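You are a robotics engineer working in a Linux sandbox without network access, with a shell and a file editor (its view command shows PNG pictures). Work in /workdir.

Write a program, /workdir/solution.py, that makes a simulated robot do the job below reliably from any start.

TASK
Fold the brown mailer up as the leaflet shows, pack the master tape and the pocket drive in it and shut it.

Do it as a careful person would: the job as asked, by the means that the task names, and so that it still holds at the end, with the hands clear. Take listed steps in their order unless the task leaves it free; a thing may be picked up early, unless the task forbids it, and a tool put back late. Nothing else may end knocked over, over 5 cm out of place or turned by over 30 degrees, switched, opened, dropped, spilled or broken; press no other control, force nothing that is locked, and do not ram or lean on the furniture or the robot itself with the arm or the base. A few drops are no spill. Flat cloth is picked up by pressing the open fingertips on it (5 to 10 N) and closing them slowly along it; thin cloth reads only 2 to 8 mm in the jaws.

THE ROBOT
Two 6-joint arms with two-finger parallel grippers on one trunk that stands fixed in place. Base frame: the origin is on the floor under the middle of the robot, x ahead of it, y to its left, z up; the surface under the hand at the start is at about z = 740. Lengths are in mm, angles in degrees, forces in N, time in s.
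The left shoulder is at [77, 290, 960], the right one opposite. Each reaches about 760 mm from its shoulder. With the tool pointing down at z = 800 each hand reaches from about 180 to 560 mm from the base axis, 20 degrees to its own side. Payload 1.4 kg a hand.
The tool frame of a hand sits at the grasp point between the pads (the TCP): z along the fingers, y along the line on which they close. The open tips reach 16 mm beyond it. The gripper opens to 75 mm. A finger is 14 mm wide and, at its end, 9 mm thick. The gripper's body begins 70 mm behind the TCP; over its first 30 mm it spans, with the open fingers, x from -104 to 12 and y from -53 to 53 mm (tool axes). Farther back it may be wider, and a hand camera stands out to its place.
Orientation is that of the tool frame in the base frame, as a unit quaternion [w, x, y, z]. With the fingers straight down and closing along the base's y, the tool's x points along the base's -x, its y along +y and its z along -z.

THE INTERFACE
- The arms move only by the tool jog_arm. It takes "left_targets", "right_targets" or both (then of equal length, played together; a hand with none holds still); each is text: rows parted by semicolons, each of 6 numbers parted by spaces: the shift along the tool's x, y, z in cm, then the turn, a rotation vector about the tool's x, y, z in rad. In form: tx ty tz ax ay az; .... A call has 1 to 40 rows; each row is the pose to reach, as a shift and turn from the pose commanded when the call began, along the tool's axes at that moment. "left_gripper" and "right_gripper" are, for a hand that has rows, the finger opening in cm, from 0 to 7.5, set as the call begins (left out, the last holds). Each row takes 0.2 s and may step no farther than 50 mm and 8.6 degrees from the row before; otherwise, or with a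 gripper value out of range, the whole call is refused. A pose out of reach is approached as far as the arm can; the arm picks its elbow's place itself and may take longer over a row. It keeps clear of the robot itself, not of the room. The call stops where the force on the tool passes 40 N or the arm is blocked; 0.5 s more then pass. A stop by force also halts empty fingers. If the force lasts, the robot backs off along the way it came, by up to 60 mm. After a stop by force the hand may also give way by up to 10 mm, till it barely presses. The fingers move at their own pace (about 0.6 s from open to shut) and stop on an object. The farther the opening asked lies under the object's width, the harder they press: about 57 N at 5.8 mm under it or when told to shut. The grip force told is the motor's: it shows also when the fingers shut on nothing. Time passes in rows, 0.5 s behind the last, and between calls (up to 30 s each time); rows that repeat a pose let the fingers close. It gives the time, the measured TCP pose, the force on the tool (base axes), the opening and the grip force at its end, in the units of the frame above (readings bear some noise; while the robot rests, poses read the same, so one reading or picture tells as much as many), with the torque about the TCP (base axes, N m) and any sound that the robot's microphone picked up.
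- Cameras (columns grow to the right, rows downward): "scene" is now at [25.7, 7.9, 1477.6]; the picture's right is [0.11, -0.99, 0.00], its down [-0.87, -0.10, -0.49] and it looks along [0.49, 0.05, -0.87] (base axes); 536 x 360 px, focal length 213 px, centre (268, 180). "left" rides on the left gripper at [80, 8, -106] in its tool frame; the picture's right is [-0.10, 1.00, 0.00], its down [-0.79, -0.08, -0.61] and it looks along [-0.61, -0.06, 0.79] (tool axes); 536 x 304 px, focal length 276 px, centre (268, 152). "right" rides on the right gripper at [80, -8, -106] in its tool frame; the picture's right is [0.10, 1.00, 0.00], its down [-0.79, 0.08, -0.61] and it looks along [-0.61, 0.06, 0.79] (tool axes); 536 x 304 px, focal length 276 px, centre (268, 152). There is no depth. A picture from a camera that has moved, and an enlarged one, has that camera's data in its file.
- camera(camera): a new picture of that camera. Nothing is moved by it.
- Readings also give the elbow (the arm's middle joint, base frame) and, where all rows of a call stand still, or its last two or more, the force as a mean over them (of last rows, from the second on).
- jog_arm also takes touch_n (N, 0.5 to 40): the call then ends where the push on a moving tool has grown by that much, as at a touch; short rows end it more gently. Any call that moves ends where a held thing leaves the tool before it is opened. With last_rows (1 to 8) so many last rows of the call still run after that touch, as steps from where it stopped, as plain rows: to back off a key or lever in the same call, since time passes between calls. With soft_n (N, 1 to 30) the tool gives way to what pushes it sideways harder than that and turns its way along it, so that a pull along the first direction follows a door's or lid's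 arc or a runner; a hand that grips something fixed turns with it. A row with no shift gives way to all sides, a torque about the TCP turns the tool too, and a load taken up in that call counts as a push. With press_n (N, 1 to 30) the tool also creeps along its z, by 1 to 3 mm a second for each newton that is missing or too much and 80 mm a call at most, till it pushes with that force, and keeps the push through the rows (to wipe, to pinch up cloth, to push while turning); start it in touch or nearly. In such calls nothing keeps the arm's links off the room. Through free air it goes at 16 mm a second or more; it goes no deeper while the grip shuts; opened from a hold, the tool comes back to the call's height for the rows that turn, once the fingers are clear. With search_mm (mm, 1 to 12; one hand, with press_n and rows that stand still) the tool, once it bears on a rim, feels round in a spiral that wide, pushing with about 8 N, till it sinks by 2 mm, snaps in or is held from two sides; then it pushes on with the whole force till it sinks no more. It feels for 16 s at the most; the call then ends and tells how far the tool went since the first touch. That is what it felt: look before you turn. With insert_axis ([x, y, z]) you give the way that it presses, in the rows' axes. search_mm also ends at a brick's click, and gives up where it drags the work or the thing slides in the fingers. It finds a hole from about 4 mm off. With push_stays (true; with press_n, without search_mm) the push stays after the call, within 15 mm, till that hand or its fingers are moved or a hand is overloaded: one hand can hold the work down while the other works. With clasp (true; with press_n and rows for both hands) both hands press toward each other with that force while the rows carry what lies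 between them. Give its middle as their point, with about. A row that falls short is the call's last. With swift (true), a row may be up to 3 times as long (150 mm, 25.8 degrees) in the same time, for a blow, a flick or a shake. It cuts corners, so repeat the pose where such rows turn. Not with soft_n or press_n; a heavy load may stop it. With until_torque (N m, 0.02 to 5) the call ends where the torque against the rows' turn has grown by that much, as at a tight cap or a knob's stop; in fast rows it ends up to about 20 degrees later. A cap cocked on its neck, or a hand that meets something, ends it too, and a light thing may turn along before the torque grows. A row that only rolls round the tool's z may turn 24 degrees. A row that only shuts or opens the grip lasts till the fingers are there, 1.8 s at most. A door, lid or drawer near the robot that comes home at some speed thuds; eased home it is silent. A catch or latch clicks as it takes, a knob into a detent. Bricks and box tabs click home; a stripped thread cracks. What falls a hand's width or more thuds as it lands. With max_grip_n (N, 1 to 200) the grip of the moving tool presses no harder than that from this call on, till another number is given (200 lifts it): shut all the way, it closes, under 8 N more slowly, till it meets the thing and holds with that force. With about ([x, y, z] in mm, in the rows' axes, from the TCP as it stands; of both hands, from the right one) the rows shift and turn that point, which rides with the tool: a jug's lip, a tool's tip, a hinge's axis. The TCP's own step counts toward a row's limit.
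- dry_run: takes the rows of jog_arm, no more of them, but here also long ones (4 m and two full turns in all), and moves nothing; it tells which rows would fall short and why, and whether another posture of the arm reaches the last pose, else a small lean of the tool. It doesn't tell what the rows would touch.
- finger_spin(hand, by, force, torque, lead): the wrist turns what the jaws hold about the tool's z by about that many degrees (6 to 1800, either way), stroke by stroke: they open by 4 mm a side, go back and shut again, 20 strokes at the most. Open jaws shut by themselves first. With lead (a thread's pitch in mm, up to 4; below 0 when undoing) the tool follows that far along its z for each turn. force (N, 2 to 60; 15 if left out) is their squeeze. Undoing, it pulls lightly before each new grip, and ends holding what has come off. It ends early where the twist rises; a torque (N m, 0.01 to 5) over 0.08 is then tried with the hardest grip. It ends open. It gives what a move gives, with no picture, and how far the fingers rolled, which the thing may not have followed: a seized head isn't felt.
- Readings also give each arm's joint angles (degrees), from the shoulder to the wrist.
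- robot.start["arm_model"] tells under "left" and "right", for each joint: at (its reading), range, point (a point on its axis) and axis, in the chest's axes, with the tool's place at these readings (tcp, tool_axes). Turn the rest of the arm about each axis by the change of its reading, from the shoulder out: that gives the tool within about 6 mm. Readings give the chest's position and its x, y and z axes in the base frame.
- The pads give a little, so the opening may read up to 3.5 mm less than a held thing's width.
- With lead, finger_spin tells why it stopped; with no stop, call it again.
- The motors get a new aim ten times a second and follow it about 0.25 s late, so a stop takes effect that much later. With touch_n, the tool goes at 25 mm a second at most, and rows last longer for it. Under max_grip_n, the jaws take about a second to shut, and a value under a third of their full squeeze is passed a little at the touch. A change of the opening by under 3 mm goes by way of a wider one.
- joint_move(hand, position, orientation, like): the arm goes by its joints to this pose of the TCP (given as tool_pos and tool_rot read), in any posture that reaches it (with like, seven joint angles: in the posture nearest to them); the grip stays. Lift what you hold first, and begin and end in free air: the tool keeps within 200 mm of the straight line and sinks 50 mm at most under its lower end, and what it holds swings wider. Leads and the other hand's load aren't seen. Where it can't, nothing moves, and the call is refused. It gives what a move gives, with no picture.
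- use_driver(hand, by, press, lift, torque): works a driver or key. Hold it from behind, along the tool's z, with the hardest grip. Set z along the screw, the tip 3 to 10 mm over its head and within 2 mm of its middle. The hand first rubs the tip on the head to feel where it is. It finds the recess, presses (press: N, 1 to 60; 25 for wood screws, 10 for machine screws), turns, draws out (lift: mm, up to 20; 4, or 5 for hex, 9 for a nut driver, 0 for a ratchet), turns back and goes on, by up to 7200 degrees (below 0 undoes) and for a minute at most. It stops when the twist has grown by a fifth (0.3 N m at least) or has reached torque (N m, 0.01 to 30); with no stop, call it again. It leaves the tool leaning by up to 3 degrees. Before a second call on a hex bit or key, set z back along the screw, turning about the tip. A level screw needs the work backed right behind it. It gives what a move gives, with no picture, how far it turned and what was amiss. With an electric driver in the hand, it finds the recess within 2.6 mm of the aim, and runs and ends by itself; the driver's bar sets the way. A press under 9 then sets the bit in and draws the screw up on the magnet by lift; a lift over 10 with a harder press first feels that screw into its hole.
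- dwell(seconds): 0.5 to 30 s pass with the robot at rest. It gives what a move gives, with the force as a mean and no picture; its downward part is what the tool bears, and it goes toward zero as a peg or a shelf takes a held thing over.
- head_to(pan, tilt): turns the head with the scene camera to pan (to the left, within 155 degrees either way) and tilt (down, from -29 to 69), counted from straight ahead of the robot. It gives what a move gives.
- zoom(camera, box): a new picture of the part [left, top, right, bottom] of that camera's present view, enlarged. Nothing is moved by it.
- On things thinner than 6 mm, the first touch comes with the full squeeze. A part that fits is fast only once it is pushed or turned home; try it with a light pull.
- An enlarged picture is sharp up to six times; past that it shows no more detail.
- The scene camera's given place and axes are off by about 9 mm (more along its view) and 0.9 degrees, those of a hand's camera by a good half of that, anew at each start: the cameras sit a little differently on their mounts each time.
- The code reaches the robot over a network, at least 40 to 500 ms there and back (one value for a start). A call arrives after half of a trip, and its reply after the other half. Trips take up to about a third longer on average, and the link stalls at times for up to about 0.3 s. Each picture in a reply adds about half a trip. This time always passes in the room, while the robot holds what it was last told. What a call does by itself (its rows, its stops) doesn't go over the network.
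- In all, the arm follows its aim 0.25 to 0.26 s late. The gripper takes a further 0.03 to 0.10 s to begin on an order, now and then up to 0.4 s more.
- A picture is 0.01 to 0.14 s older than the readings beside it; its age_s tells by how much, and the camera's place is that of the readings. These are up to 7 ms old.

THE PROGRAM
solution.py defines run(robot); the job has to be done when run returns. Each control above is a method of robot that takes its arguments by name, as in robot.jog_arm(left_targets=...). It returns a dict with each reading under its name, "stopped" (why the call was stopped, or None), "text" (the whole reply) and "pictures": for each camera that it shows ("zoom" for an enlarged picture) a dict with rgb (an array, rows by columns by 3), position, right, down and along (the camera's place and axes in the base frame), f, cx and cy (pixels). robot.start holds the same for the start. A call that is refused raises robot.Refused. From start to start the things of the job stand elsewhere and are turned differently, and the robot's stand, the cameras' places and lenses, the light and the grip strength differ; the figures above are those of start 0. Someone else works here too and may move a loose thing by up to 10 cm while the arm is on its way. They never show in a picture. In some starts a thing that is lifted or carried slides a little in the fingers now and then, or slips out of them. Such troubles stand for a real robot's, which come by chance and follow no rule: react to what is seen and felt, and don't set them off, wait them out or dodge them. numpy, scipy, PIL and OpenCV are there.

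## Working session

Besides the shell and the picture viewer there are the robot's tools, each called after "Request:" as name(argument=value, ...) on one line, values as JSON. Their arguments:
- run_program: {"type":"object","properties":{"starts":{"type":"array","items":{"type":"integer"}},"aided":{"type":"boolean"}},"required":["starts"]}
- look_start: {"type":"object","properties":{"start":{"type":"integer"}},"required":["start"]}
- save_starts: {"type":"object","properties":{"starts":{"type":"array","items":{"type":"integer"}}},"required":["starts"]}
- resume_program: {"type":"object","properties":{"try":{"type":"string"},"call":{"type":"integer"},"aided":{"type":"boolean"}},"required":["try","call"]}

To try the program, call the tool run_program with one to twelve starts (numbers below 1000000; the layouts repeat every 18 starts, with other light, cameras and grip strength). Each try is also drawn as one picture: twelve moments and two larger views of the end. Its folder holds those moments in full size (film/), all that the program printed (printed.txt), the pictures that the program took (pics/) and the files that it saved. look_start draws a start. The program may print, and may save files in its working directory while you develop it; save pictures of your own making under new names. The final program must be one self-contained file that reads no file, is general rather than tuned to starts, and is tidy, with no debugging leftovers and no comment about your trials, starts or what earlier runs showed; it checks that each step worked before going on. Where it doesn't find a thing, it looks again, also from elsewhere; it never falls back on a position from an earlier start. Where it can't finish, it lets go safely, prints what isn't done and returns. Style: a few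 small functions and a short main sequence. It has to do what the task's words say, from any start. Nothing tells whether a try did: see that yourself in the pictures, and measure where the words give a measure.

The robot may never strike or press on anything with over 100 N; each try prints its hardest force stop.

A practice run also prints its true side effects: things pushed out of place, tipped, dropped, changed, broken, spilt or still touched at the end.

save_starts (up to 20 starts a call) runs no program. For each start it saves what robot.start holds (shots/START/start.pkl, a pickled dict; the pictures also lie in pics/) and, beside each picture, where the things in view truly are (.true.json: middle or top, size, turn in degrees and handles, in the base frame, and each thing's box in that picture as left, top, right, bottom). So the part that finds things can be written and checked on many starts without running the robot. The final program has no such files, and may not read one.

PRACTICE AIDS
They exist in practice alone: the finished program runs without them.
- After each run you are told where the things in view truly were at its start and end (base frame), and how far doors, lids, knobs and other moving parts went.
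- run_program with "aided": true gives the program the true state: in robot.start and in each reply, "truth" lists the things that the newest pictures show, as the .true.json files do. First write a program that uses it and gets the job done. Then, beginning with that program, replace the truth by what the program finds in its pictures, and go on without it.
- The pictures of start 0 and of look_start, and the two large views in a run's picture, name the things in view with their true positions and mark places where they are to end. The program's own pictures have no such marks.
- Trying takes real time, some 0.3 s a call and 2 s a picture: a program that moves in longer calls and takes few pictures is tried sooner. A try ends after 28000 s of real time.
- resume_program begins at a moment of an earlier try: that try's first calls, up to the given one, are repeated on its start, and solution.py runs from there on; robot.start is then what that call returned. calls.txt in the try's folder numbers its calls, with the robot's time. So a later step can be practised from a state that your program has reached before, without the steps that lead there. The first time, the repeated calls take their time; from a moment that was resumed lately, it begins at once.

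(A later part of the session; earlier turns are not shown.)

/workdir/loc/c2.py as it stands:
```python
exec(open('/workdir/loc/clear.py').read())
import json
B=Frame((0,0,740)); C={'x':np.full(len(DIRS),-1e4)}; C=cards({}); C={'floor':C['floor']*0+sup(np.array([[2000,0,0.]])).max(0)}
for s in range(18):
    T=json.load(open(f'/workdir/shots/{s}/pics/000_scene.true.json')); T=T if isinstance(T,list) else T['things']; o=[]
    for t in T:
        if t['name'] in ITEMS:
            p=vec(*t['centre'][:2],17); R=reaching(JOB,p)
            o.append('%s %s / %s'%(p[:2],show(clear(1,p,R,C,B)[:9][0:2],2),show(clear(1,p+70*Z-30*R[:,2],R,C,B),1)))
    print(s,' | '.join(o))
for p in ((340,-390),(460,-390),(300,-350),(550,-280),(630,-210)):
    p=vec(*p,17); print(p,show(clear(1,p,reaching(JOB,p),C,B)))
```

```bash
cd /workdir; cat src/o_things.py src/o_place.py src/d_table.py
```

```text
HAND_VIEWS = [at((260, -90, 190), hand(1, 0, -25)), at((315, 10, 190), hand(1, 0, 0, 90)), at((240, 30, 190), hand(1, 0, 0, 90))]


def item_views(job):
    """Pictures of the table: first the scene camera's, then the right hand's from several places."""
    make_way(job, 1, high=True)
    yield job.scene_picture(vec(450, -130, job.box.p[2]) + CUBE * (260, 380, 0))
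    for view in HAND_VIEWS:
        job.hands.move({1: [view]}, Frame((380, 0, job.box.p[2]), turn(Z, -90)), speed=220, grip=0)
        yield job.hand_picture(1)


def see_items(job, names):
    """Finds items anywhere on the table."""
    best = dict.fromkeys(names, (0, None))
    for picture in item_views(job):
        job.table.crop(picture)
        for name in names:
            if best[name][0] < .55:
                best[name] = max(best[name], find_item(picture, name, vec(450, -130, job.box.p[2]), 380), key=lambda found: found[0])
                saw(job, picture, name, *best[name])
        if min(score for score, _ in best.values()) >= .55:
            break
    make_way(job, 1)
    for name, (score, item) in best.items():
        if score < .3:
            raise Failed('the %s is not to be seen' % name)
        job.items[name] = item
        job.table.forget(item.p, 85)


def from_shoulder(job, points):
    return np.asarray(points)[..., :2] - job.hands.arm[1].points[0, :2]


def from_walls(job, points):
    """How far points of the table lie from all card that stands up."""
    card = corners(job.angle)
    return np.linalg.norm((job.box(card[card[:, 2] > 30]) - points[..., None, :])[..., :2], axis=-1).min(axis=-1, initial=1000)


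def reaching(job, point):
    """How the right hand stands to press on a point: it leans toward its shoulder when far, away from it when near, and away from upright card."""
    x, y = from_shoulder(job, point)
    near = np.interp(np.hypot(x, y), [150, 290, 400, 650], [-25, 0, 0, 48])
    out = np.interp(from_walls(job, point), [110, 190], [28, -15])
    return turn(vec(y, -x, 0) / np.hypot(x, y), near) @ turn(Z, -90) @ hand(1, out, 0, 90)


def slide_item(job, name, goal):
    """Presses shut fingers on an item and slides it over the table."""
    start = job.items[name](ITEMS[name] * Z)
    path = np.linspace(start, (*goal[:2], start[2]), 12)
    R, heading = reaching(job, start), (path[-1] - start) / (np.linalg.norm(path[-1] - start) + 1)
    job.hands.move({1: [at(start + 70 * Z - 30 * R[:, 2], R), at(start + 30 * Z, R)]}, speed=220, grip=0)
    job.hands.move({1: [at(start - 2 * Z, R, -force * Z) for force in (0, 1, 2, 4, 7, 7)]}, speed=50)
    if job.hands.arm[1].true_pose().p[2] < start[2] - 11:
        raise Failed('the fingers missed the ' + name)
    job.hands.move({1: [at(point, reaching(job, point), 7 * (SLIDING * heading - Z)) for point in path]}, speed=110)
    report(job, 'slid ' + name, '', 1)


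def from_card(job, points):
    card = job.box(EDGE_POINT[CUT])[:, :2]
    return np.where(panel_at(job.box.inverse()(points)) < 0, np.linalg.norm(points[:, None, :2] - card, axis=2).min(axis=1), 0)


def room(job, points):
    """How far an item at these points would lie outside the space in which the blank is turned and folded."""
    across, along, _ = tray_place(job, 1, 1).inverse()(points).T
    turning = np.linalg.norm((points - blank_place(job)(MIDDLE))[:, :2], axis=1) - 275
    return np.min([turning, np.maximum(np.abs(along + 20) - 95, across - 365), from_card(job, points) - 65], axis=0)


def free_spots(job, name, lack):
    """Spots to slide an item to, the best first: where nothing is lacking, well on the table, in easy reach and clear of the other item."""
    points, start = job.table.points[::2, ::2].reshape(-1, 3), job.items[name].p
    points = points[job.table.inside(points) > 40]
    reach = np.linalg.norm(from_shoulder(job, points), axis=1)
    cost = 20 * (np.maximum(lack(points), 0) + np.maximum(65 - job.table.inside(points), 0) + np.maximum(65 - job.table.clear(points), 0))
    cost += 2 * np.maximum(np.abs(reach - 335) - 90, 0) + .3 * np.linalg.norm(points - start, axis=1)
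    for other in job.items.keys() - {name}:
        gaps = np.linalg.norm(np.linspace(start, points, 12) - job.items[other].p, axis=2)
        cost += 20 * np.maximum(125 - gaps[-1], 0) + 4 * np.maximum(95 - gaps.min(axis=0), 0)
    return points[cost.argsort()]


def clear_space(job):
    """Slides the items out of the way of the folding. The left hand holds the blank down if one lies on it."""
    def in_the_way():
        see_items(job, ITEMS)
        spare = {name: room(job, item.p[None])[0] for name, item in job.items.items()}
        return sorted((name for name in ITEMS if spare[name] < -12), key=spare.get)
    for _ in range(7):
        names = in_the_way()
        if not names:
            return
        try:
            if from_card(job, job.items[names[-1]].p[None])[0] < 50:
                spot, R = press_spots(job.box, job.box)[-1]
                hold(job, -1, spot[:2], R, -12 * Z)
            slide_item(job, names[-1], free_spots(job, names[-1], lambda points: 10 - room(job, points))[0])
        except Failed as trouble:
            report(job, 'FAILED %s' % trouble, '', 1, -1)
        withdraw(job)
        look_well(job)
    raise Failed('could not slide the %s out of the way' % ' and the '.join(names))


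def grasp_stance(job, item, margin=0):
    """How the right hand can stand to grip an item across its width, clear of the mailer and the room's walls, or None."""
    arm = job.hands.arm[1]
    if item.p[0] > 280 + margin and from_walls(job, item.p) > 135 + margin:
        for out in 0, -12, 12:
            for grasp in sorted((item, item @ Frame(R=turn(Z, 180))), key=lambda grasp: grasp.gap(job.box)[1]):
                q, miss = arm.solve(grasp @ Frame((15, 0, 60), hand(1, out, 0, 90)), arm.q)
                pose, joints, axes = arm.links(q)
                outermost = np.r_[pose([(-110, 55, -90), (-110, -55, -90), (100, 0, -128)]), joints[3] + np.outer((70, -70), axes[3])]
                spare = np.degrees(np.minimum(q - arm.limits[0], arm.limits[1] - q)).min()
                if miss < 1 and spare > 6 + margin / 3 and job.table.clear(outermost).min() > 10 + margin:
                    return grasp, hand(1, out, 0, 90)
    return None


def handy_spot(job, name):
    """The spot to slide an item to so that the hand can grip it."""
    spots = free_spots(job, name, lambda points: np.maximum(155 - from_walls(job, points), np.linalg.norm(points - job.box((300, 0, 0)), axis=1) / 10))
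    return next((spot for spot in spots[:240:3] if grasp_stance(job, Frame(spot, job.items[name].R), 18)), spots[0])


def holds(job, name):
    if abs(job.hands.arm[1].opening - ITEMS[name][1]) > 6:
        raise Failed('the %s is not in the fingers' % name)


def pick_up(job, name, grasp, R):
    """Checks an item's place with the hand's camera, and grips it. Gives the pose of the grip."""
    job.hands.move({1: [at((15, 0, 110), R), at((15, 0, 60), R)]}, grasp, speed=220, grip=75)
    picture = job.hand_picture(1)
    score, item = find_item(picture, name, grasp.p, 40)
    saw(job, picture, name, score, item)
    twist = wrap(2 * (item.yaw - grasp.yaw)) / 2
    if score < .5 or abs(twist) > 15:
        raise Failed('the %s has been moved' % name)
    grasp = Frame(item.p, turn(Z, twist) @ grasp.R)
    job.hands.move({1: [at(32 * Z, R), at(-3 * Z, R), at(-3 * Z, R, -4 * Z)]}, grasp, speed=60)
    report(job, 'table', '', 1)
    height = job.now(1).p[2] + 7  # the fingertips have felt where the table is
    job.hands.move({1: [at(height * Z, R)]}, grasp)
    job.hands.grip(1, 0)
    report(job, 'gripped', '', 1)
    return grasp @ Frame(height * Z, R)


def lay_in(job, name, level):
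    """Carries an item, as low as the wall allows, to the middle of the mailer and lays it down at this height."""
    R, pose = turn(X, 7) @ hand(1, 5, 0, 90), job.now(1)
    holds(job, name)
    way = [at((x, pose.p[1], 40), pose.R) for x in (pose.p[0], max(pose.p[0], 270))] + [at((270, -25, 42), R), at((175, -25, 45), R)]
    job.go(1, *way, at((165, -28, 92), R), at((0, -20, 90), R), at((0, -4, 75), R), speed=130)
    holds(job, name)
    job.go(1, at((0, 4, level + 11), R), speed=60)
    report(job, 'lowered', 'l fw', 1)
    job.hands.grip(1, ITEMS[name][1] + 6)
    job.go(1, at((0, -4, level + 70), R), at((0, -25, 120), R), speed=100)


def fetch(job, name, level):
    """Packs an item, or first slides it to where the hand can grip it."""
    see_items(job, [name])
    stance = grasp_stance(job, job.items[name])
    if stance is None:
        return slide_item(job, name, handy_spot(job, name))
    picked = pick_up(job, name, *stance)
    try:
        lay_in(job, name, level)
    except Failed:
        job.hands.move({1: [at(100 * Z, picked.R), at(2 * Z, picked.R)]}, Frame(picked.p), speed=130)
        job.hands.grip(1, 75)
        raise


def is_packed(job, name, level):
    picture = job.close_up()
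    score, item = find_item(picture, name, job.box(level * Z), 40)
    saw(job, picture, name, score, item)
    return score > .35 and (np.abs(job.box.inverse()(item.p)[:2]) < (40, 28)).all()


def pack(job):
    """Packs first the item that is the handier, and the other on top of it."""
    place_tray(job, 1)
    see_items(job, ITEMS)
    level = 3
    for name in sorted(ITEMS, key=lambda name: grasp_stance(job, job.items[name]) is None):
        attempt(job, 'pack the ' + name, lambda job: fetch(job, name, level), lambda: is_packed(job, name, level), tries=8)
        del job.items[name]
        level += ITEMS[name][2]


MIDDLE = vec(0, 45, 0)  # the flat blank lies within 230 mm of this point
SLIDING = .42  # friction of card on the table
WORKING_ROOM = {1: (355, 205, 0), 0: (0, 0, 0), -1: (-295, 125, 0)}  # how far a hand that works from the side stands out


def placed(job, point, where, yaw):
    """The mailer's frame with this point of it at this place."""
    R = turn(Z, yaw)
    return Frame(vec(*where, job.box.p[2]) - R @ (point * vec(1, 1, 0)), R)


def best_place(job, point, where, yaws, landings, outline=corners({}), ahead=slice(-90, 91, 5)):
    """The mailer's frame with a point of it near a place: its outline clear of other things at each yaw,
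    and at the last with room on the table to land a finger at some spots."""
    places = np.insert(np.mgrid[ahead, -90:91:5].reshape(2, -1).T + where, 2, 0, axis=1)[:, None]
    clear = job.table.clear(places + np.concatenate([(outline - point) @ turn(Z, yaw).T for yaw in yaws]))
    inside = job.table.inside(places + (np.array(landings) - point) @ turn(Z, yaws[-1]).T)
    lack = np.maximum(15 - clear.min(axis=1), 0) + np.maximum(22 - inside.min(axis=1), 0)
    return placed(job, point, places[np.argmin(np.linalg.norm(places[:, 0, :2] - where, axis=1) + 5 * lack), 0, :2], yaws[-1])


def blank_place(job):
    """Where the front wall's edge is handy for the right hand and the lid's wing for the left, and neither is too near the trunk."""
    places = [best_place(job, MIDDLE, (400, 40), [yaw], [(26, -124, 0), (-92, 211, 0)]) for yaw in (-47, -41, -35)]
    return next((place for place in places if place.p[0] > 340), places[-1])


def tray_place(job, side=0, flap=0):
    """Where the mailer stands once its walls are up: with room for a hand on one side and, if need be, table beyond a side flap's end."""
    outline = np.vstack([corners({'front wall': 90, 'back wall': 66}), np.linspace(0, WORKING_ROOM[side], 16)])
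    places = [best_place(job, np.zeros(3), (386, 25), [yaw], [(flap * 224, -27, 0)], outline, slice(-5, 31, 5)) for yaw in (-90, 14 * flap - 90)]
    return places[int(places[0].p[0] > 405)]


def lies_at(job, goal, point=(0, 0, 0), turned=4):
    return np.linalg.norm(job.box(point) - goal(point)) < 11.5 and abs(wrap(job.box.yaw - goal.yaw)) < turned


def slide(job, sides, goal, force, extra=1.):
    """Takes the mailer to the goal with hands that press on it or grip it."""
    grasps, start, twist = {side: job.now(side) for side in sides}, job.box, wrap(goal.yaw - job.box.yaw)
    pivot = np.mean([grasp.p for grasp in grasps.values()], axis=0)
    poses = [placed(job, pivot, (start(pivot) + share * (goal(pivot) - start(pivot)))[:2], start.yaw + share * twist)
             for share in np.linspace(0, extra, 9)]
    ways = {}
    for side, grasp in grasps.items():
        path = [pose @ grasp for pose in poses]
        heading = np.gradient([step.p for step in path], axis=0)
        heading /= np.linalg.norm(heading, axis=1)[:, None] + .3
        ways[side] = [(path[0], -force * Z)] + [(step, force * (SLIDING * h - Z)) for step, h in zip(path, heading)]
    job.hands.move(ways, speed=90)
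    job.box = goal


def press_spots(start, goal):
    """For each hand, a spot well inside the blank, far out on its own side and clear of the trunk, and how the hand stands there."""
    inside = cv2.erode(np.uint8(LABELS >= 0), np.ones((57, 57)))[::20, ::20]
    spots, pose = np.insert(np.argwhere(inside)[:, ::-1] * 10. - GRID, 2, 0, axis=1), start.toward(goal, .5)
    ahead, left, _ = (pose(spots) - (370, pose(MIDDLE)[1], 0)).T
    cost = .8 * np.maximum(np.abs(ahead) - 15, 0) + 3 * np.maximum(305 - np.minimum(start(spots), goal(spots))[:, 0], 0)
    return {side: (spots[np.argmin(np.abs(left + side * 125) + cost)], turn(Z, -90 - pose.yaw) @ hand(side, out=28, roll=72)) for side in NAME}


def drag(job):
    """Presses the fingertips of both hands on the flat blank, and slides and turns it toward its place."""
    goal = blank_place(job)
    twist = wrap(goal.yaw - job.box.yaw)
    if abs(twist) > 48:
        goal = best_place(job, MIDDLE, (400, 40), job.box.yaw + np.sign(twist) * np.arange(0, 45, 11), [MIDDLE])
    spots = press_spots(job.box, goal).items()
    job.both({side: [at(spot + 80 * Z, R), at(spot + 35 * Z, R)] for side, (spot, R) in spots}, speed=220, grip=0)
    job.both({side: [at(spot + 2 * Z, R)] for side, (spot, R) in spots}, speed=50)
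    slide(job, NAME, goal, 6, 1.1)
    report(job, 'dragged', '', 1, -1)


def place_blank(job):
    attempt(job, 'turn the flat mailer', drag, lambda: lies_at(job, blank_place(job), MIDDLE, 6), tries=9)


def place_tray(job, side=0, flap=0):
    """Moves the mailer by its front wall."""
    def carry(job):
        grip_front(job, -1, 28, 9, 0)
        slide(job, [-1], goal, 0)
        report(job, 'carried', '', -1)
    goal = tray_place(job, side, flap)
    attempt(job, 'set the mailer straight', carry, lambda: lies_at(job, goal), {'back wall': (56, 100)})


ITEMS = {'master tape': vec(80, 58, 17), 'pocket drive': vec(88, 46, 16)}
LOOKS = {'master tape': ((165, 45, 35), (0, -8), (39, 20)), 'pocket drive': ((52, 80, 130), (10, 0), (26, 12))}
GREY, CREAM = (100, 93, 82), (195, 168, 140)  # the table and the labels; LOOKS gives each body's colour and its label's middle and half size
CELL = 5  # of the table's map
SQUARE = vec(1, 1, 1, -1, -1, -1, -1, 1).reshape(4, 2)


def shades(rgb):
    """How far colours are redder than any brown, like the tape, and bluer than grey, like the drive, and how bright they are."""
    red, green, blue = np.log(np.float32(rgb) + 10).transpose(2, 0, 1)
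    return np.dstack([np.maximum(red - 2 * green + blue - .05, 0), np.maximum(blue - red, 0), green * .7])


def from_above(picture, image, middle, reach, step):
    """A view of a level square from above: its points, and the image at them."""
    points = middle + np.insert(np.mgrid[-reach:reach + 1:step, -reach:reach + 1:step], 2, 0, axis=0).T
    return points, sample(image, picture.project(picture.camera.inverse()(points)))


def item_pattern(name, yaw, foot, labelled):
    """An item as it looks from above, a pixel to the mm. Its lower face shows beside its top, shifted by foot."""
    colour, middle, half = LOOKS[name]
    image, R = np.full((116, 116, 3), GREY, np.uint8), turn(Z, yaw)[:2, :2].T
    top = SQUARE * (ITEMS[name][:2] / 2 - 1) @ R + 57.5
    cv2.fillConvexPoly(image, cv2.convexHull(np.int32(np.r_[top, top + foot] * 16)), colour, shift=4)
    if labelled:
        cv2.fillConvexPoly(image, np.int32(((SQUARE * half + middle) @ R + 57.5) * 16), CREAM, shift=4)
    return image


def match_item(picture, name, middle, reach, step, yaws, labelled):
    """How well an item's top fits at the best place within reach of a point, that place and its yaw."""
    size, eye = 116 // step, picture.camera.p - middle
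    image = np.dstack([cv2.GaussianBlur(picture.rgb, (0, 0), .4 * step * picture.f / np.linalg.norm(eye)), picture.free])
    points, view = from_above(picture, image, middle, reach + 58, step)
    view, seen = shades(view[..., :3]), view[..., 3] > .5
    view[~seen] = np.median(view[seen], axis=0) if seen.any() else 0
    disc = np.float32(np.hypot(*np.mgrid[:size, :size] - (size - 1) / 2) < size / 2)[..., None]

    def total(image, kernel):
        return cv2.matchTemplate(image, kernel, cv2.TM_CCORR)
    variance = total((view ** 2).sum(axis=2), disc) - sum(total(view[..., i], disc) ** 2 for i in range(3)) / disc.sum()
    coloured = np.clip(total(np.float32(view[..., list(ITEMS).index(name)] > .1), disc) * step ** 2 / 400, .2, 1)
    best = (-1,)
    for yaw in yaws:
        pattern = shades(cv2.resize(item_pattern(name, yaw, eye[:2] / eye[2] * ITEMS[name][2], labelled), (size, size), interpolation=cv2.INTER_AREA))
        pattern = (pattern - (pattern * disc).sum(axis=(0, 1)) / disc.sum()) * disc
        power = (pattern ** 2).sum()
        score = coloured * total(view, pattern) / np.sqrt(power * np.maximum(variance, power / 4))
        row, column = np.unravel_index(score.argmax(), score.shape)
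        best = max(best, (score.max(), *points[row, column] + vec(1, 1, 0) * (size - 1) * step / 2, yaw))
    return best[0], vec(*best[1:4]), best[4]


def find_item(picture, name, near, reach):
    """How well an item fits within reach of a point under it, whichever face is up, and the frame under its middle."""
    best = (-1, None)
    for labelled, trust in (True, 1), (False, .8):
        if best[0] < .6:
            _, top, yaw = match_item(picture, name, near + ITEMS[name] * Z, reach, 4, range(0, 360, 10), labelled)
            score, top, yaw = match_item(picture, name, top, 6, 1, yaw + np.arange(-12, 13, 1.5), labelled)
            if trust * score > best[0]:
                best = trust * score, Frame(top - ITEMS[name] * Z, turn(Z, yaw))
    return best


def depth(mask):
    """How far each cell of a map lies inside a region; below zero outside it."""
    inside, outside = (cv2.distanceTransform(np.uint8(cells), cv2.DIST_L2, 5) for cells in (mask, ~mask))
    return CELL * (inside - outside)


class Table:
    """A map of the table. It is the even grey surface round the flat blank."""

    def __init__(self, picture, blank):
        layers = np.dstack([picture.brown, picture.light, picture.free])
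        self.points, view = from_above(picture, layers, vec(450, 0, blank.p[2]), 700, CELL)
        brown, light = (cv2.GaussianBlur(view[..., i], (0, 0), 1) for i in (0, 1))
        seen, from_card = depth(view[..., 2] > .5) > 15, -depth(panel_at(blank.inverse()(self.points)) >= 0)
        even = seen & (np.hypot(*np.gradient(light)) < .04) & (from_card > 10)
        rim = even & (from_card < 50)
        even &= brown < np.median(brown[rim]) + .2
        patches = cv2.connectedComponents(cv2.morphologyEx(np.uint8(even), cv2.MORPH_OPEN, np.ones((3, 3))))[1]
        bare = np.isin(patches, patches[rim & (patches > 0) & (np.abs(light - np.median(light[rim])) < .3)])
        top = cv2.fillConvexPoly(np.zeros(bare.shape, np.uint8), cv2.convexHull(cv2.findNonZero(np.uint8(bare | (from_card < 0)))), 1) > 0
        self.edge = depth(top) + CELL
        self.taken = (depth(~top | seen & ~bare & (from_card > 25)) > CELL) & (np.linalg.norm(self.points[..., :2], axis=2) > 480)

    def forget(self, point, radius):
        self.taken &= np.linalg.norm((self.points - point)[..., :2], axis=2) > radius

    def read(self, layer, points):
        return sample(layer, (points - self.points[0, 0])[..., :2] / CELL)

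    def inside(self, points):
        """How far points lie inside the table's edges."""
        return self.read(self.edge, points)

    def clear(self, points):
        """How far points lie from the walls and from what stands at the back of the table."""
        return self.read(-depth(self.taken), points)

    def crop(self, picture):
        """Marks all but the table as hidden in a picture. The table may go on under the robot's shoulders."""
        points = picture.on_plane(np.indices(picture.free.shape[::-1]).T, self.points[0, 0, 2] + 10)
        picture.free *= self.inside(np.maximum(points, (250, -np.inf, 0))) > -12
```

```bash
cd /workdir; for d in runs/054_start*; do echo == $d; grep -E '^(push [12]|straddle|FAILED)' $d/log.txt | tail -8 | cut -c1-200; done; diff <(sed -n '/^def straddle/,/^def swing_lid/p' dev/src053/p_lid.py) <(sed -n '/^def straddle/,/^def swing_lid/p' src/p_lid.py); cat src/x_dev.py | head -70
```

```text
== runs/054_start138
push 1    #337 t=710 box [391  17 741] -88/0 bw=83 l=5 tf=106 R [ 23.8  55.5 150.4] F [-0.4  0.1 -2.4] op 54.1
push 2    #338 t=712 box [391  17 741] -88/0 bw=83 l=5 tf=116 R [ 22.3  51.6 137. ] F [-1.5  1.3 -4.6] op 54.1
straddle  #339 t=714 box [392  17 743] -88/2 bw=82 l=6 tf=116 R [ 21.3  49.1 139.4] F [-1.4  1.9 -5.2] op 40.9
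== runs/054_start37
push 1    #365 t=950 box [382  25 742] -92/1 bw=84 l=-3 tf=63 R [ 18.2  50.  167.2] F [-1.6 -1.2 -6. ] op 54.0
push 2    #366 t=951 box [373  28 756] -92/16 bw=84 l=-4 tf=63 R [ 15.   81.6 156.5] F [-1.7 -4.3 -7.9] op 54.0
straddle  #367 t=953 box [352  38 755] -97/16 bw=83 l=-4 tf=65 R [ 25.1  44.4 115.6] F [ 0.2 -0.6 -0.7] op 47.1
FAILED the tuck flap slipped from the fingers #369 t=953 box [352  38 756] -97/16  R [ 30.5  66.2 115.6] F [ 0.3 -0.6 -0.7] op 47.1 L [-224.4  -86.5  188.2] F [-0.2 -0.   1.2] op 51.6
== runs/054_start38
push 1    #410 t=1021 box [312 -27 741] -71/0 bw=83 l=11 tf=76 R [ 22.4   4.6 153.1] F [-1.2  1.1 -3.6] op 53.9
push 2    #411 t=1023 box [311 -28 742] -71/0 bw=83 l=8 tf=71 R [ 18.3  26.1 137.1] F [-1.7  0.8 -4.5] op 54.0
straddle  #412 t=1025 box [311 -27 742] -71/0 bw=83 l=8 tf=70 R [ 17.2  25.9 138.4] F [-1.9  1.3 -4.9] op 52.4
FAILED the tuck flap slipped from the fingers #419 t=1036 box [312 -18 742] -80/0  R [ 21.3  51.1 144. ] F [ 0.6 -0.8 -0.3] op 32.0 L [-278.6   51.3  190.8] F [-0.  -0.1 -0.5] op 0.0
push 1    #428 t=1060 box [290 -27 741] -66/0 bw=83 l=11 tf=72 R [ 23.9   7.8 153.1] F [-1.   0.8 -3.1] op 54.1
push 2    #429 t=1062 box [289 -28 742] -65/1 bw=83 l=8 tf=70 R [ 19.5  25.5 136.4] F [-2.   1.7 -5.2] op 54.6
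straddle  #430 t=1063 box [289 -28 742] -65/1 bw=83 l=8 tf=69 R [ 18.6  26.2 137.2] F [-1.7  1.6 -5.1] op 52.3
FAILED the tuck flap slipped from the fingers #437 t=1073 box [283 -16 743] -76/2  R [ 25.8  52.9 139.4] F [ 0.3 -0.2 -0.2] op 32.2 L [-267.8   93.5  188.6] F [-0.3  0.1  1.1] op 0.0
== runs/054_start39
push 1    #468 t=1021 box [389  15 741] -92/0 bw=82 l=4 tf=104 R [ 26.1  55.8 147.5] F [-0.3  0.  -1.9] op 53.8
push 2    #469 t=1023 box [389  15 741] -92/0 bw=82 l=4 tf=116 R [ 22.8  54.2 133.3] F [-0.8  0.8 -3.6] op 54.0
straddle  #470 t=1025 box [390  15 742] -92/1 bw=82 l=6 tf=116 R [ 23.   51.3 134.4] F [-0.9  1.5 -4.2] op 44.8
FAILED the tuck flap slipped from the fingers #471 t=1025 box [390  15 742] -92/1  R [ 23.   50.4 134.4] F [-0.9  1.5 -4.2] op 44.8 L [-246.9  -83.6  191.2] F [ 0.2  0.3 -0.8] op 44.9
push 1    #479 t=1043 box [391  10 741] -94/0 bw=82 l=4 tf=105 R [ 25.6  55.8 147.6] F [-0.1 -0.2 -1.7] op 54.1
push 2    #480 t=1044 box [391  10 742] -94/0 bw=82 l=4 tf=116 R [ 23.5  53.  132.6] F [-0.8  0.7 -3.5] op 54.1
straddle  #481 t=1046 box [392  11 742] -93/0 bw=82 l=4 tf=116 R [ 23.1  50.8 134.4] F [-1.   1.5 -4.3] op 44.7
== runs/054_start41
FAILED the tuck flap slipped from the fingers #364 t=772 box [382  19 742] -89/1  R [ 22.   48.3 139.5] F [-1.2  1.8 -5.2] op 41.4 L [-252.8  -64.7  188.5] F [-0.2 -0.   1. ] op 51.7
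push 1    #372 t=788 box [383  14 741] -91/0 bw=82 l=4 tf=106 R [ 23.8  56.7 150.5] F [-0.2  0.2 -2.2] op 54.2
push 2    #373 t=790 box [383  14 742] -91/0 bw=82 l=5 tf=116 R [ 22.3  53.6 136.6] F [-1.5  1.4 -4.5] op 54.6
straddle  #374 t=792 box [384  14 743] -91/2 bw=82 l=7 tf=116 R [ 22.5  51.8 139.4] F [-1.9  1.8 -5.3] op 42.0
FAILED the tuck flap slipped from the fingers #375 t=792 box [384  14 743] -91/2  R [ 22.7  50.1 139.4] F [-1.9  1.8 -5.3] op 42.0 L [-255.7  -79.3  189.3] F [-0.1  0.   0.5] op 51.7
push 1    #383 t=808 box [385  12 741] -92/0 bw=82 l=4 tf=107 R [ 24.7  56.2 149.5] F [-0.3  0.4 -2.2] op 54.0
push 2    #384 t=809 box [385  12 742] -92/0 bw=82 l=5 tf=116 R [ 23.1  53.3 136.9] F [-1.7  1.4 -4.6] op 54.0
straddle  #385 t=811 box [385  12 743] -92/2 bw=82 l=7 tf=116 R [ 22.2  51.  138.5] F [-1.8  2.  -5.1] op 43.0
== runs/054_start43
push 1    #358 t=795 box [388  16 741] -92/0 bw=84 l=4 tf=102 R [ 25.1  55.9 149.4] F [-0.4 -0.  -2. ] op 54.3
push 2    #359 t=797 box [388  16 741] -92/0 bw=84 l=4 tf=116 R [ 22.5  53.6 133.8] F [-1.1  1.1 -3.8] op 54.4
straddle  #360 t=798 box [389  17 741] -92/0 bw=82 l=5 tf=116 R [ 22.   51.3 136.4] F [-1.3  1.8 -4.6] op 41.1
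== runs/054_start44
push 1    #366 t=764 box [377  20 741] -89/0 bw=82 l=6 tf=107 R [ 23.9  46.8 146.9] F [ 0.3  0.4 -1.8] op 54.2
push 2    #367 t=766 box [377  20 741] -89/0 bw=82 l=6 tf=116 R [ 23.2  45.6 133.3] F [-1.3  1.1 -3.9] op 54.6
straddle  #368 t=767 box [380  21 741] -89/0 bw=82 l=6 tf=116 R [ 21.8  46.6 134.5] F [-1.5  1.5 -4.3] op 47.9
== runs/054_start45
push 1    #363 t=802 box [388  15 741] -88/0 bw=84 l=3 tf=105 R [ 22.8  52.7 149.7] F [-0.   0.4 -2. ] op 54.2
push 2    #364 t=803 box [388  15 741] -88/0 bw=84 l=4 tf=116 R [ 22.   50.9 135.6] F [-1.5  1.6 -4.3] op 54.5
straddle  #365 t=805 box [388  15 744] -88/2 bw=84 l=6 tf=116 R [ 21.5  47.5 137.5] F [-1.4  2.1 -4.9] op 41.6
FAILED the tuck flap slipped from the fingers #366 t=805 box [388  15 744] -88/2  R [ 21.4  45.5 137.5] F [-1.4  2.1 -4.9] op 41.6 L [-258.   -66.   189.7] F [-0.1  0.   0.3] op 51.5
push 1    #374 t=823 box [388  15 741] -88/0 bw=84 l=4 tf=104 R [ 23.7  51.6 150.4] F [-0.2  0.1 -2.2] op 53.6
push 2    #375 t=824 box [388  15 742] -88/0 bw=84 l=4 tf=116 R [ 23.5  48.6 134.9] F [-1.7  1.5 -4.2] op 53.7
straddle  #376 t=826 box [388  15 742] -88/1 bw=83 l=5 tf=116 R [ 22.9  46.2 136.4] F [-1.9  2.  -4.6] op 44.3
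== runs/054_start47
push 1    #375 t=807 box [381  27 741] -92/0 bw=83 l=4 tf=108 R [ 24.8  48.4 146.9] F [-0.3  0.5 -1.9] op 54.5
push 2    #376 t=808 box [381  27 742] -92/0 bw=83 l=4 tf=116 R [ 23.6  47.5 134.1] F [-1.7  1.3 -4.3] op 54.6
straddle  #377 t=810 box [381  27 742] -91/1 bw=82 l=6 tf=116 R [ 23.   46.1 136. ] F [-1.7  1.7 -4.8] op 46.2
== runs/054_start49
push 1    #358 t=844 box [386  21 741] -91/0 bw=84 l=6 tf=105 R [ 22.6  49.8 149.2] F [ 0.3  0.3 -2. ] op 54.5
push 2    #359 t=846 box [386  21 741] -91/0 bw=84 l=6 tf=116 R [ 21.7  48.7 135.3] F [-1.2  1.2 -4.2] op 54.7
straddle  #360 t=848 box [387  22 741] -90/0 bw=82 l=7 tf=116 R [ 21.2  47.  137.6] F [-1.5  1.8 -5. ] op 42.5
== runs/054_start51
== runs/054_start52
FAILED the right wall is caught #212 t=505 box [373  21 742] -91/0  R [136.  -11.5 101.3] F [-0.1 -0.3  0.4] op 61.6 L [-55.9  51.2  91.5] F [  0.1   1.3 -15.3] op 2.1
push 1    #384 t=855 box [376  25 741] -91/0 bw=83 l=3 tf=108 R [ 24.4  54.1 147.9] F [ 0.1  0.4 -2. ] op 53.9
push 2    #385 t=856 box [376  25 742] -91/0 bw=83 l=4 tf=116 R [ 22.7  51.6 136.2] F [-1.5  1.5 -4.5] op 53.8
straddle  #386 t=858 box [376  25 743] -91/2 bw=82 l=5 tf=116 R [ 22.3  51.1 138. ] F [-1.8  1.7 -5. ] op 43.1
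2,9c2,14
<     """Pushes the tuck flap down toward the lid's crease, and holds it so between the fingers."""
<     opening, start = 54, job.angle['tuck flap']
<     first = behind_tuck(job, start, opening, 18)[0]
<     job.go(1, at(first(-70 * Z), first.R), at(first.p, first.R), speed=200, grip=opening)
<     for part in np.split(np.linspace(start, TUCKED - 4, 6), 2):
<         job.go(1, *[behind_tuck(job, a, opening, push=np.interp(a - start, [0, 15], [0, 5.5]) * vec(0, -np.interp(a, [70, 105], [.6, 0]), 1)) for a in part], speed=45)
<         report(job, 'push %d' % part[-1], 'bw l tf', 1)
<     job.hands.grip(1, 36)
---
>     """Pushes the tuck flap toward the lid's crease, and pinches it so against the wings.
>     With a lid that hangs low the push would slide the mailer away, so then the left hand backs it."""
>     low, backing, first = job.angle['lid'] > 25, hand(-1, 50, -15, 90), behind_tuck(job, 56, 18)[0]
>     if low:
>         job.go(-1, at((-120, 100, 120), backing), at((-8, 85, 52), backing), at((-8, 64, 52), backing), speed=200, grip=0)
>     job.go(1, at(first(-70 * Z), first.R), at(first.p, first.R), speed=200, grip=54)
>     job.gripping.add(1)
>     for k, part in enumerate(np.split(np.linspace(56, TUCKED - 2, 8), 2)):
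>         way = [behind_tuck(job, a, 0, np.interp(a, [54, 80], [0, 5.5]) * vec(0, -np.interp(a, [70, 105], [.6, 0]), 1),
>                            np.interp(a, [56, 110], [42, 36]), np.interp(a, [56, 70, 110], [0, 7, 4]) * (-.5 if low else 1)) for a in part]
>         job.both({1: way, -1: [at((-8, 59, 52), backing, -push[1] * Y) for _, push in way]} if low else {1: way}, speed=45)
>         report(job, 'push %d' % (k + 1), 'bw l tf', 1)
>     job.hands.grip(1, 32, 10)
10a16,22
>     if low:
>         job.both({1: [at(job.now(1).p, job.now(1).R)], -1: [at((-8, 60, 52), backing)]})
>         job.go(-1, at((-8, 85, 52), backing), at((-120, 100, 120), backing), speed=200)
>         make_way(job, -1)
>     look(job, {'lid': job.angle['lid'] + vec(-4, 24), 'tuck flap': (52, 120)})
>     if job.angle['tuck flap'] < 96:
>         raise Failed('the tuck flap slipped from the fingers')


# ---- development helpers (truth based)
import pickle
np.set_printoptions(precision=1, suppress=True, linewidth=200)
TRUTH, MARGIN, MARKS, CALLS = {}, {}, {}, [0]
def SIM(r): return type(r).__name__ == 'Sim'
import builtins
def print(*a): builtins.print(*a, file=LOG or None, flush=True)
LOG = None
VAR = 0
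def say(*a): print(*a)
def ini(n): return ''.join(w[0] for w in n.split())
_note = Hands.note
def _dev_note(self, reply):
    CALLS[0] += 1
    for t in TRUTH.values(): t['old'] = 1
    for t in reply.get('truth') or []:
        TRUTH[t['name'].replace('brown mailer ', '')] = dict(t)
    self.last = reply if 'time_s' in reply else getattr(self, 'last', {})
    if reply.get('stopped'): print('STOPPED', reply['stopped'])
    if LOG and not reply.get('pictures'): open('replies.txt', 'a').write('#%d sent %s\n%s\n' % (CALLS[0], [a.sent(-TIP * Z).round() for a in self.arm.values()], reply['text']))
    for line in reply['text'].split('\n'):
        if not line.startswith(('time_s', 'left_', 'right_', 'chest', 'head pan', 'stops so', 'stopped', 'picture', 'left joints allow', 'right joints allow')) and line.strip() and not reply.get('pictures'): print('  TEXT#%d' % CALLS[0], line[:330])
    return _note(self, reply)
Hands.note = _dev_note
def _dev_check(self, arm, q, miss):
    m = np.degrees(np.minimum(q - arm.limits[0], arm.limits[1] - q))
    if miss > 1 and miss >= MARGIN.get(arm.name, (0,))[0]: MARGIN[arm.name] = (round(miss), np.degrees(q).round().astype(int).tolist())
    if miss > 25: raise Failed('a pose is out of reach of the %s hand' % arm.name)
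Hands.check = _dev_check
_loaded = Arm.loaded
def _dev_loaded(self, pose, push, q):
    out = _loaded(self, pose, push, q); t = np.degrees(self.forward(out[1])[1][:3].T @ push / 1000 / STIFFNESS)
    if np.abs(t).max() > 13.5: MARGIN['trail ' + self.name] = max(MARGIN.get('trail ' + self.name, 0), round(float(np.abs(t).max()), 1))
    return out
Arm.loaded = _dev_loaded
def tru(k):
    for n, t in TRUTH.items():
        if ini(n) == k and 'now' in t: return ('%.1f%s' if k.endswith('wt') else '%.0f%s') % (t['now'], '?' if 'old' in t else '')
    return '-'
def report(job, tag, names='', *sides):
    m = TRUTH.get('brown mailer'); r = job.robot
    s = '%-9s #%d t=%.0f ' % (tag, CALLS[0], job.hands.last.get('time_s', 0))
    if m: s += 'box %s %.0f/%s%s ' % (np.round(m['centre']).astype(int), m['yaw'], m['tilt'], '?' if 'old' in m else '')
    s += ' '.join('%s=%s' % (k, tru(k)) for k in names.split())
    for side in sides:
        a = job.hands.arm[side]; s += ' %s %s F %s op %.1f' % (a.name[0].upper(), job.now(side).p, job.box.R.T @ a.force(), a.opening)
        if tag.startswith(('rock', 'stroke')): s += ' g %s lean %.1f' % (job.hands.last.get(a.name + '_grasp_force'), np.degrees(np.arcsin(job.now(side).R[2, 1])))
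    if MARGIN: s += ' LIMIT %s' % MARGIN; MARGIN.clear()
    if SIM(r):
        if getattr(r, 'guard', (99,))[0] < 25: s += ' GUARD %.0f %s' % r.guard
        r.guard = (99, '')
        if r.hits: s += ' HITS ' + ', '.join('%s|%s %.0f' % (*k, v) for k, v in r.hits.items()); r.hits = {}
        if getattr(r, 'near', 0): s += ' NEAR ' + ' '.join('%s|%s' % k + ('' if k[0][2:] == 'f' else ':%.0f' % v) for k, v in sorted(r.near.items())); r.near = {}
        if getattr(r, 'showc', 0): s += ' C ' + ', '.join('%s|%s %.1f' % (*k, v) for k, v in r.contacts().items())
        if getattr(r, 'auto', 0): r.snap(tag)
    if not (SIM(r) and getattr(r, 'quiet', 0)): print(s)
def looked(job, picture=None):
    m = TRUTH.get('brown mailer')
    s = 'look      #%d fit %.2f box %s %.1f' % (CALLS[0], job.fit, job.box.p, job.box.yaw)
    if m and 'old' not in m: job.off = vec(*(job.box.p[:2] - m['centre'][:2]), job.box.p[2] - 740)
    if m: s += ' err %s %.1f tilt %s' % (job.box.p[:2] - m['centre'][:2], wrap(job.box.yaw - m['yaw']), m['tilt'])
    if not (SIM(job.robot) and getattr(job.robot, 'quiet', 0)): print(s, ' '.join('%s=%.0f(%s)' % (ini(n), a, tru(ini(n))) for n, a in job.angle.items() if abs(a) > 4))
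    if picture is not None:
        frames = picture.seen(job.panels()); im = np.uint8(picture.rgb[..., ::-1] * (.8 + .2 * picture.free[..., None]))
        for u, v in Edges(picture, frames).pixels(frames): im[int(round(v)) % 360, int(round(u)) % 536] = (0, 255, 0)
        cv2.imwrite('look%03d.png' % CALLS[0], im)
        pickle.dump((picture.rgb.astype(np.uint8), picture.free.astype(np.uint8), picture.camera.p, picture.camera.R, picture.f, picture.centre, job.box.p, job.box.R, job.angle, {k: dict(v) for k, v in TRUTH.items()}), open('look%03d.pkl' % CALLS[0], 'wb'))
_hinit = Hands.__init__
```

```bash
cd /workdir; cat loc/b1.py; cat /tmp/c2.py; cat /tmp/l.sh; cat loc/a5.py
```

```text
# batch test of tuck_in: python3 loc/b1.py  (env CODE = file with overrides)
exec(open('/workdir/loc/h.py').read())
import multiprocessing as mp
if 'CODE' in os.environ: exec(open(os.environ['CODE']).read())
def one(case):
    dy, dz, mu, pre = case
    s = Sim(mu_t=.42, mu_f=mu); s.quiet = 1
    job = resume(s, 'wings'); s.preset(**{**dict(llw=(172, 99), rlw=(172, 99)), **pre}); job.hands.dwell(1)
    out = []
    def look_(job, unsure=None):
        job.hands.note(job.robot.dwell(.3)); m = TRUTH['brown mailer']; job.box = Frame([*m['centre'][:2], 740], turn(Z, m['yaw'])) @ Frame((0, dy, dz)); job.angle = {n: TRUTH[n]['now'] for n in job.angle}
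    def rep(job, tag, names='', *sides):
        a = s.angles(); p, R = s.box(); tilt = np.degrees(np.arccos(min(1, R[2, 2])))
        if tag in TAGS: out.append('%s %.0f/%.0f/%.0f%s' % (tag.replace(' ', ''), a['back wall'], a['lid'], a['tuck flap'], ' T%.0f' % tilt if tilt > 2 else ''))
    globals()['look'] = look_; globals()['report'] = rep
    look_(job); p0 = s.box()[0].copy(); a = s.angles(); out.append('%.0f/%.0f/%.0f' % (a['back wall'], a['lid'], a['tuck flap']))
    try: tuck_in(job)
    except Failed as e: out.append('FAILED')
    return '%3d %3d %.1f ' % case[:3] + ' | '.join(out) + ' moved %.0f' % np.linalg.norm(s.box()[0] - p0)
TAGS = os.environ.get('TAGS', 'push 1,push 2,push 78,push 108,straddle,lid 24,lid 58,lid 70,tucked').split(',')
CASES = [(dy, dz, mu, pre) for mu, pre in ((1., dict(tf=(112, 52))), (.8, dict(tf=(108, 48)))) for dy, dz in ((0, 0), (7, 0), (-7, 0), (4, 4), (-4, -4))]
CASES = globals().get("MORE", CASES)
with mp.Pool(2) as P:
    for r in P.map(one, CASES, 1): builtins.print(r)
MORE=[(dy,0,1.,dict(tf=(115,tf),l=(88,l),bw=(146,89))) for dy in (0,6,-6) for tf,l in ((52,48),(58,53))]+[(7,0,1.,dict(tf=(112,52),l=(40,12))),(0,0,1.,dict(tf=(112,52),l=(40,12))),(0,0,1.,dict(tf=(112,52))),(10,0,1.,dict(tf=(108,48),bw=(146,82)))]
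l() { python3 loc/t2.py $1 2>&1 | grep -v '^look\|^saw' | sed -E 's/ +/ /g; s/ (R|L) \[[^]]*\] F \[[^]]*\] op -?[0-9.]+//g; s/ [LR]\.f\|[a-z]+//g; s/ NEAR$//; s/ #[0-9]+ t=[0-9]+ box//' | cut -c1-220; }
lf() { python3 loc/t2.py $1 2>&1 | grep -v '^look\|^saw' | sed -E 's/ +/ /g; s/ NEAR$//; s/ #[0-9]+ t=[0-9]+ box//; s/([0-9])\.[0-9]?([] ])/\1\2/g' | cut -c1-220; }
def main(job):
    if 'S' in os.environ: job.robot.preset(**eval('dict(%s)' % os.environ['S'])); job.hands.dwell(1)
    job.angle.update({n: TRUTH[n]['now'] for n in job.angle if n in TRUTH})
    look(job)
    shut(job)
```

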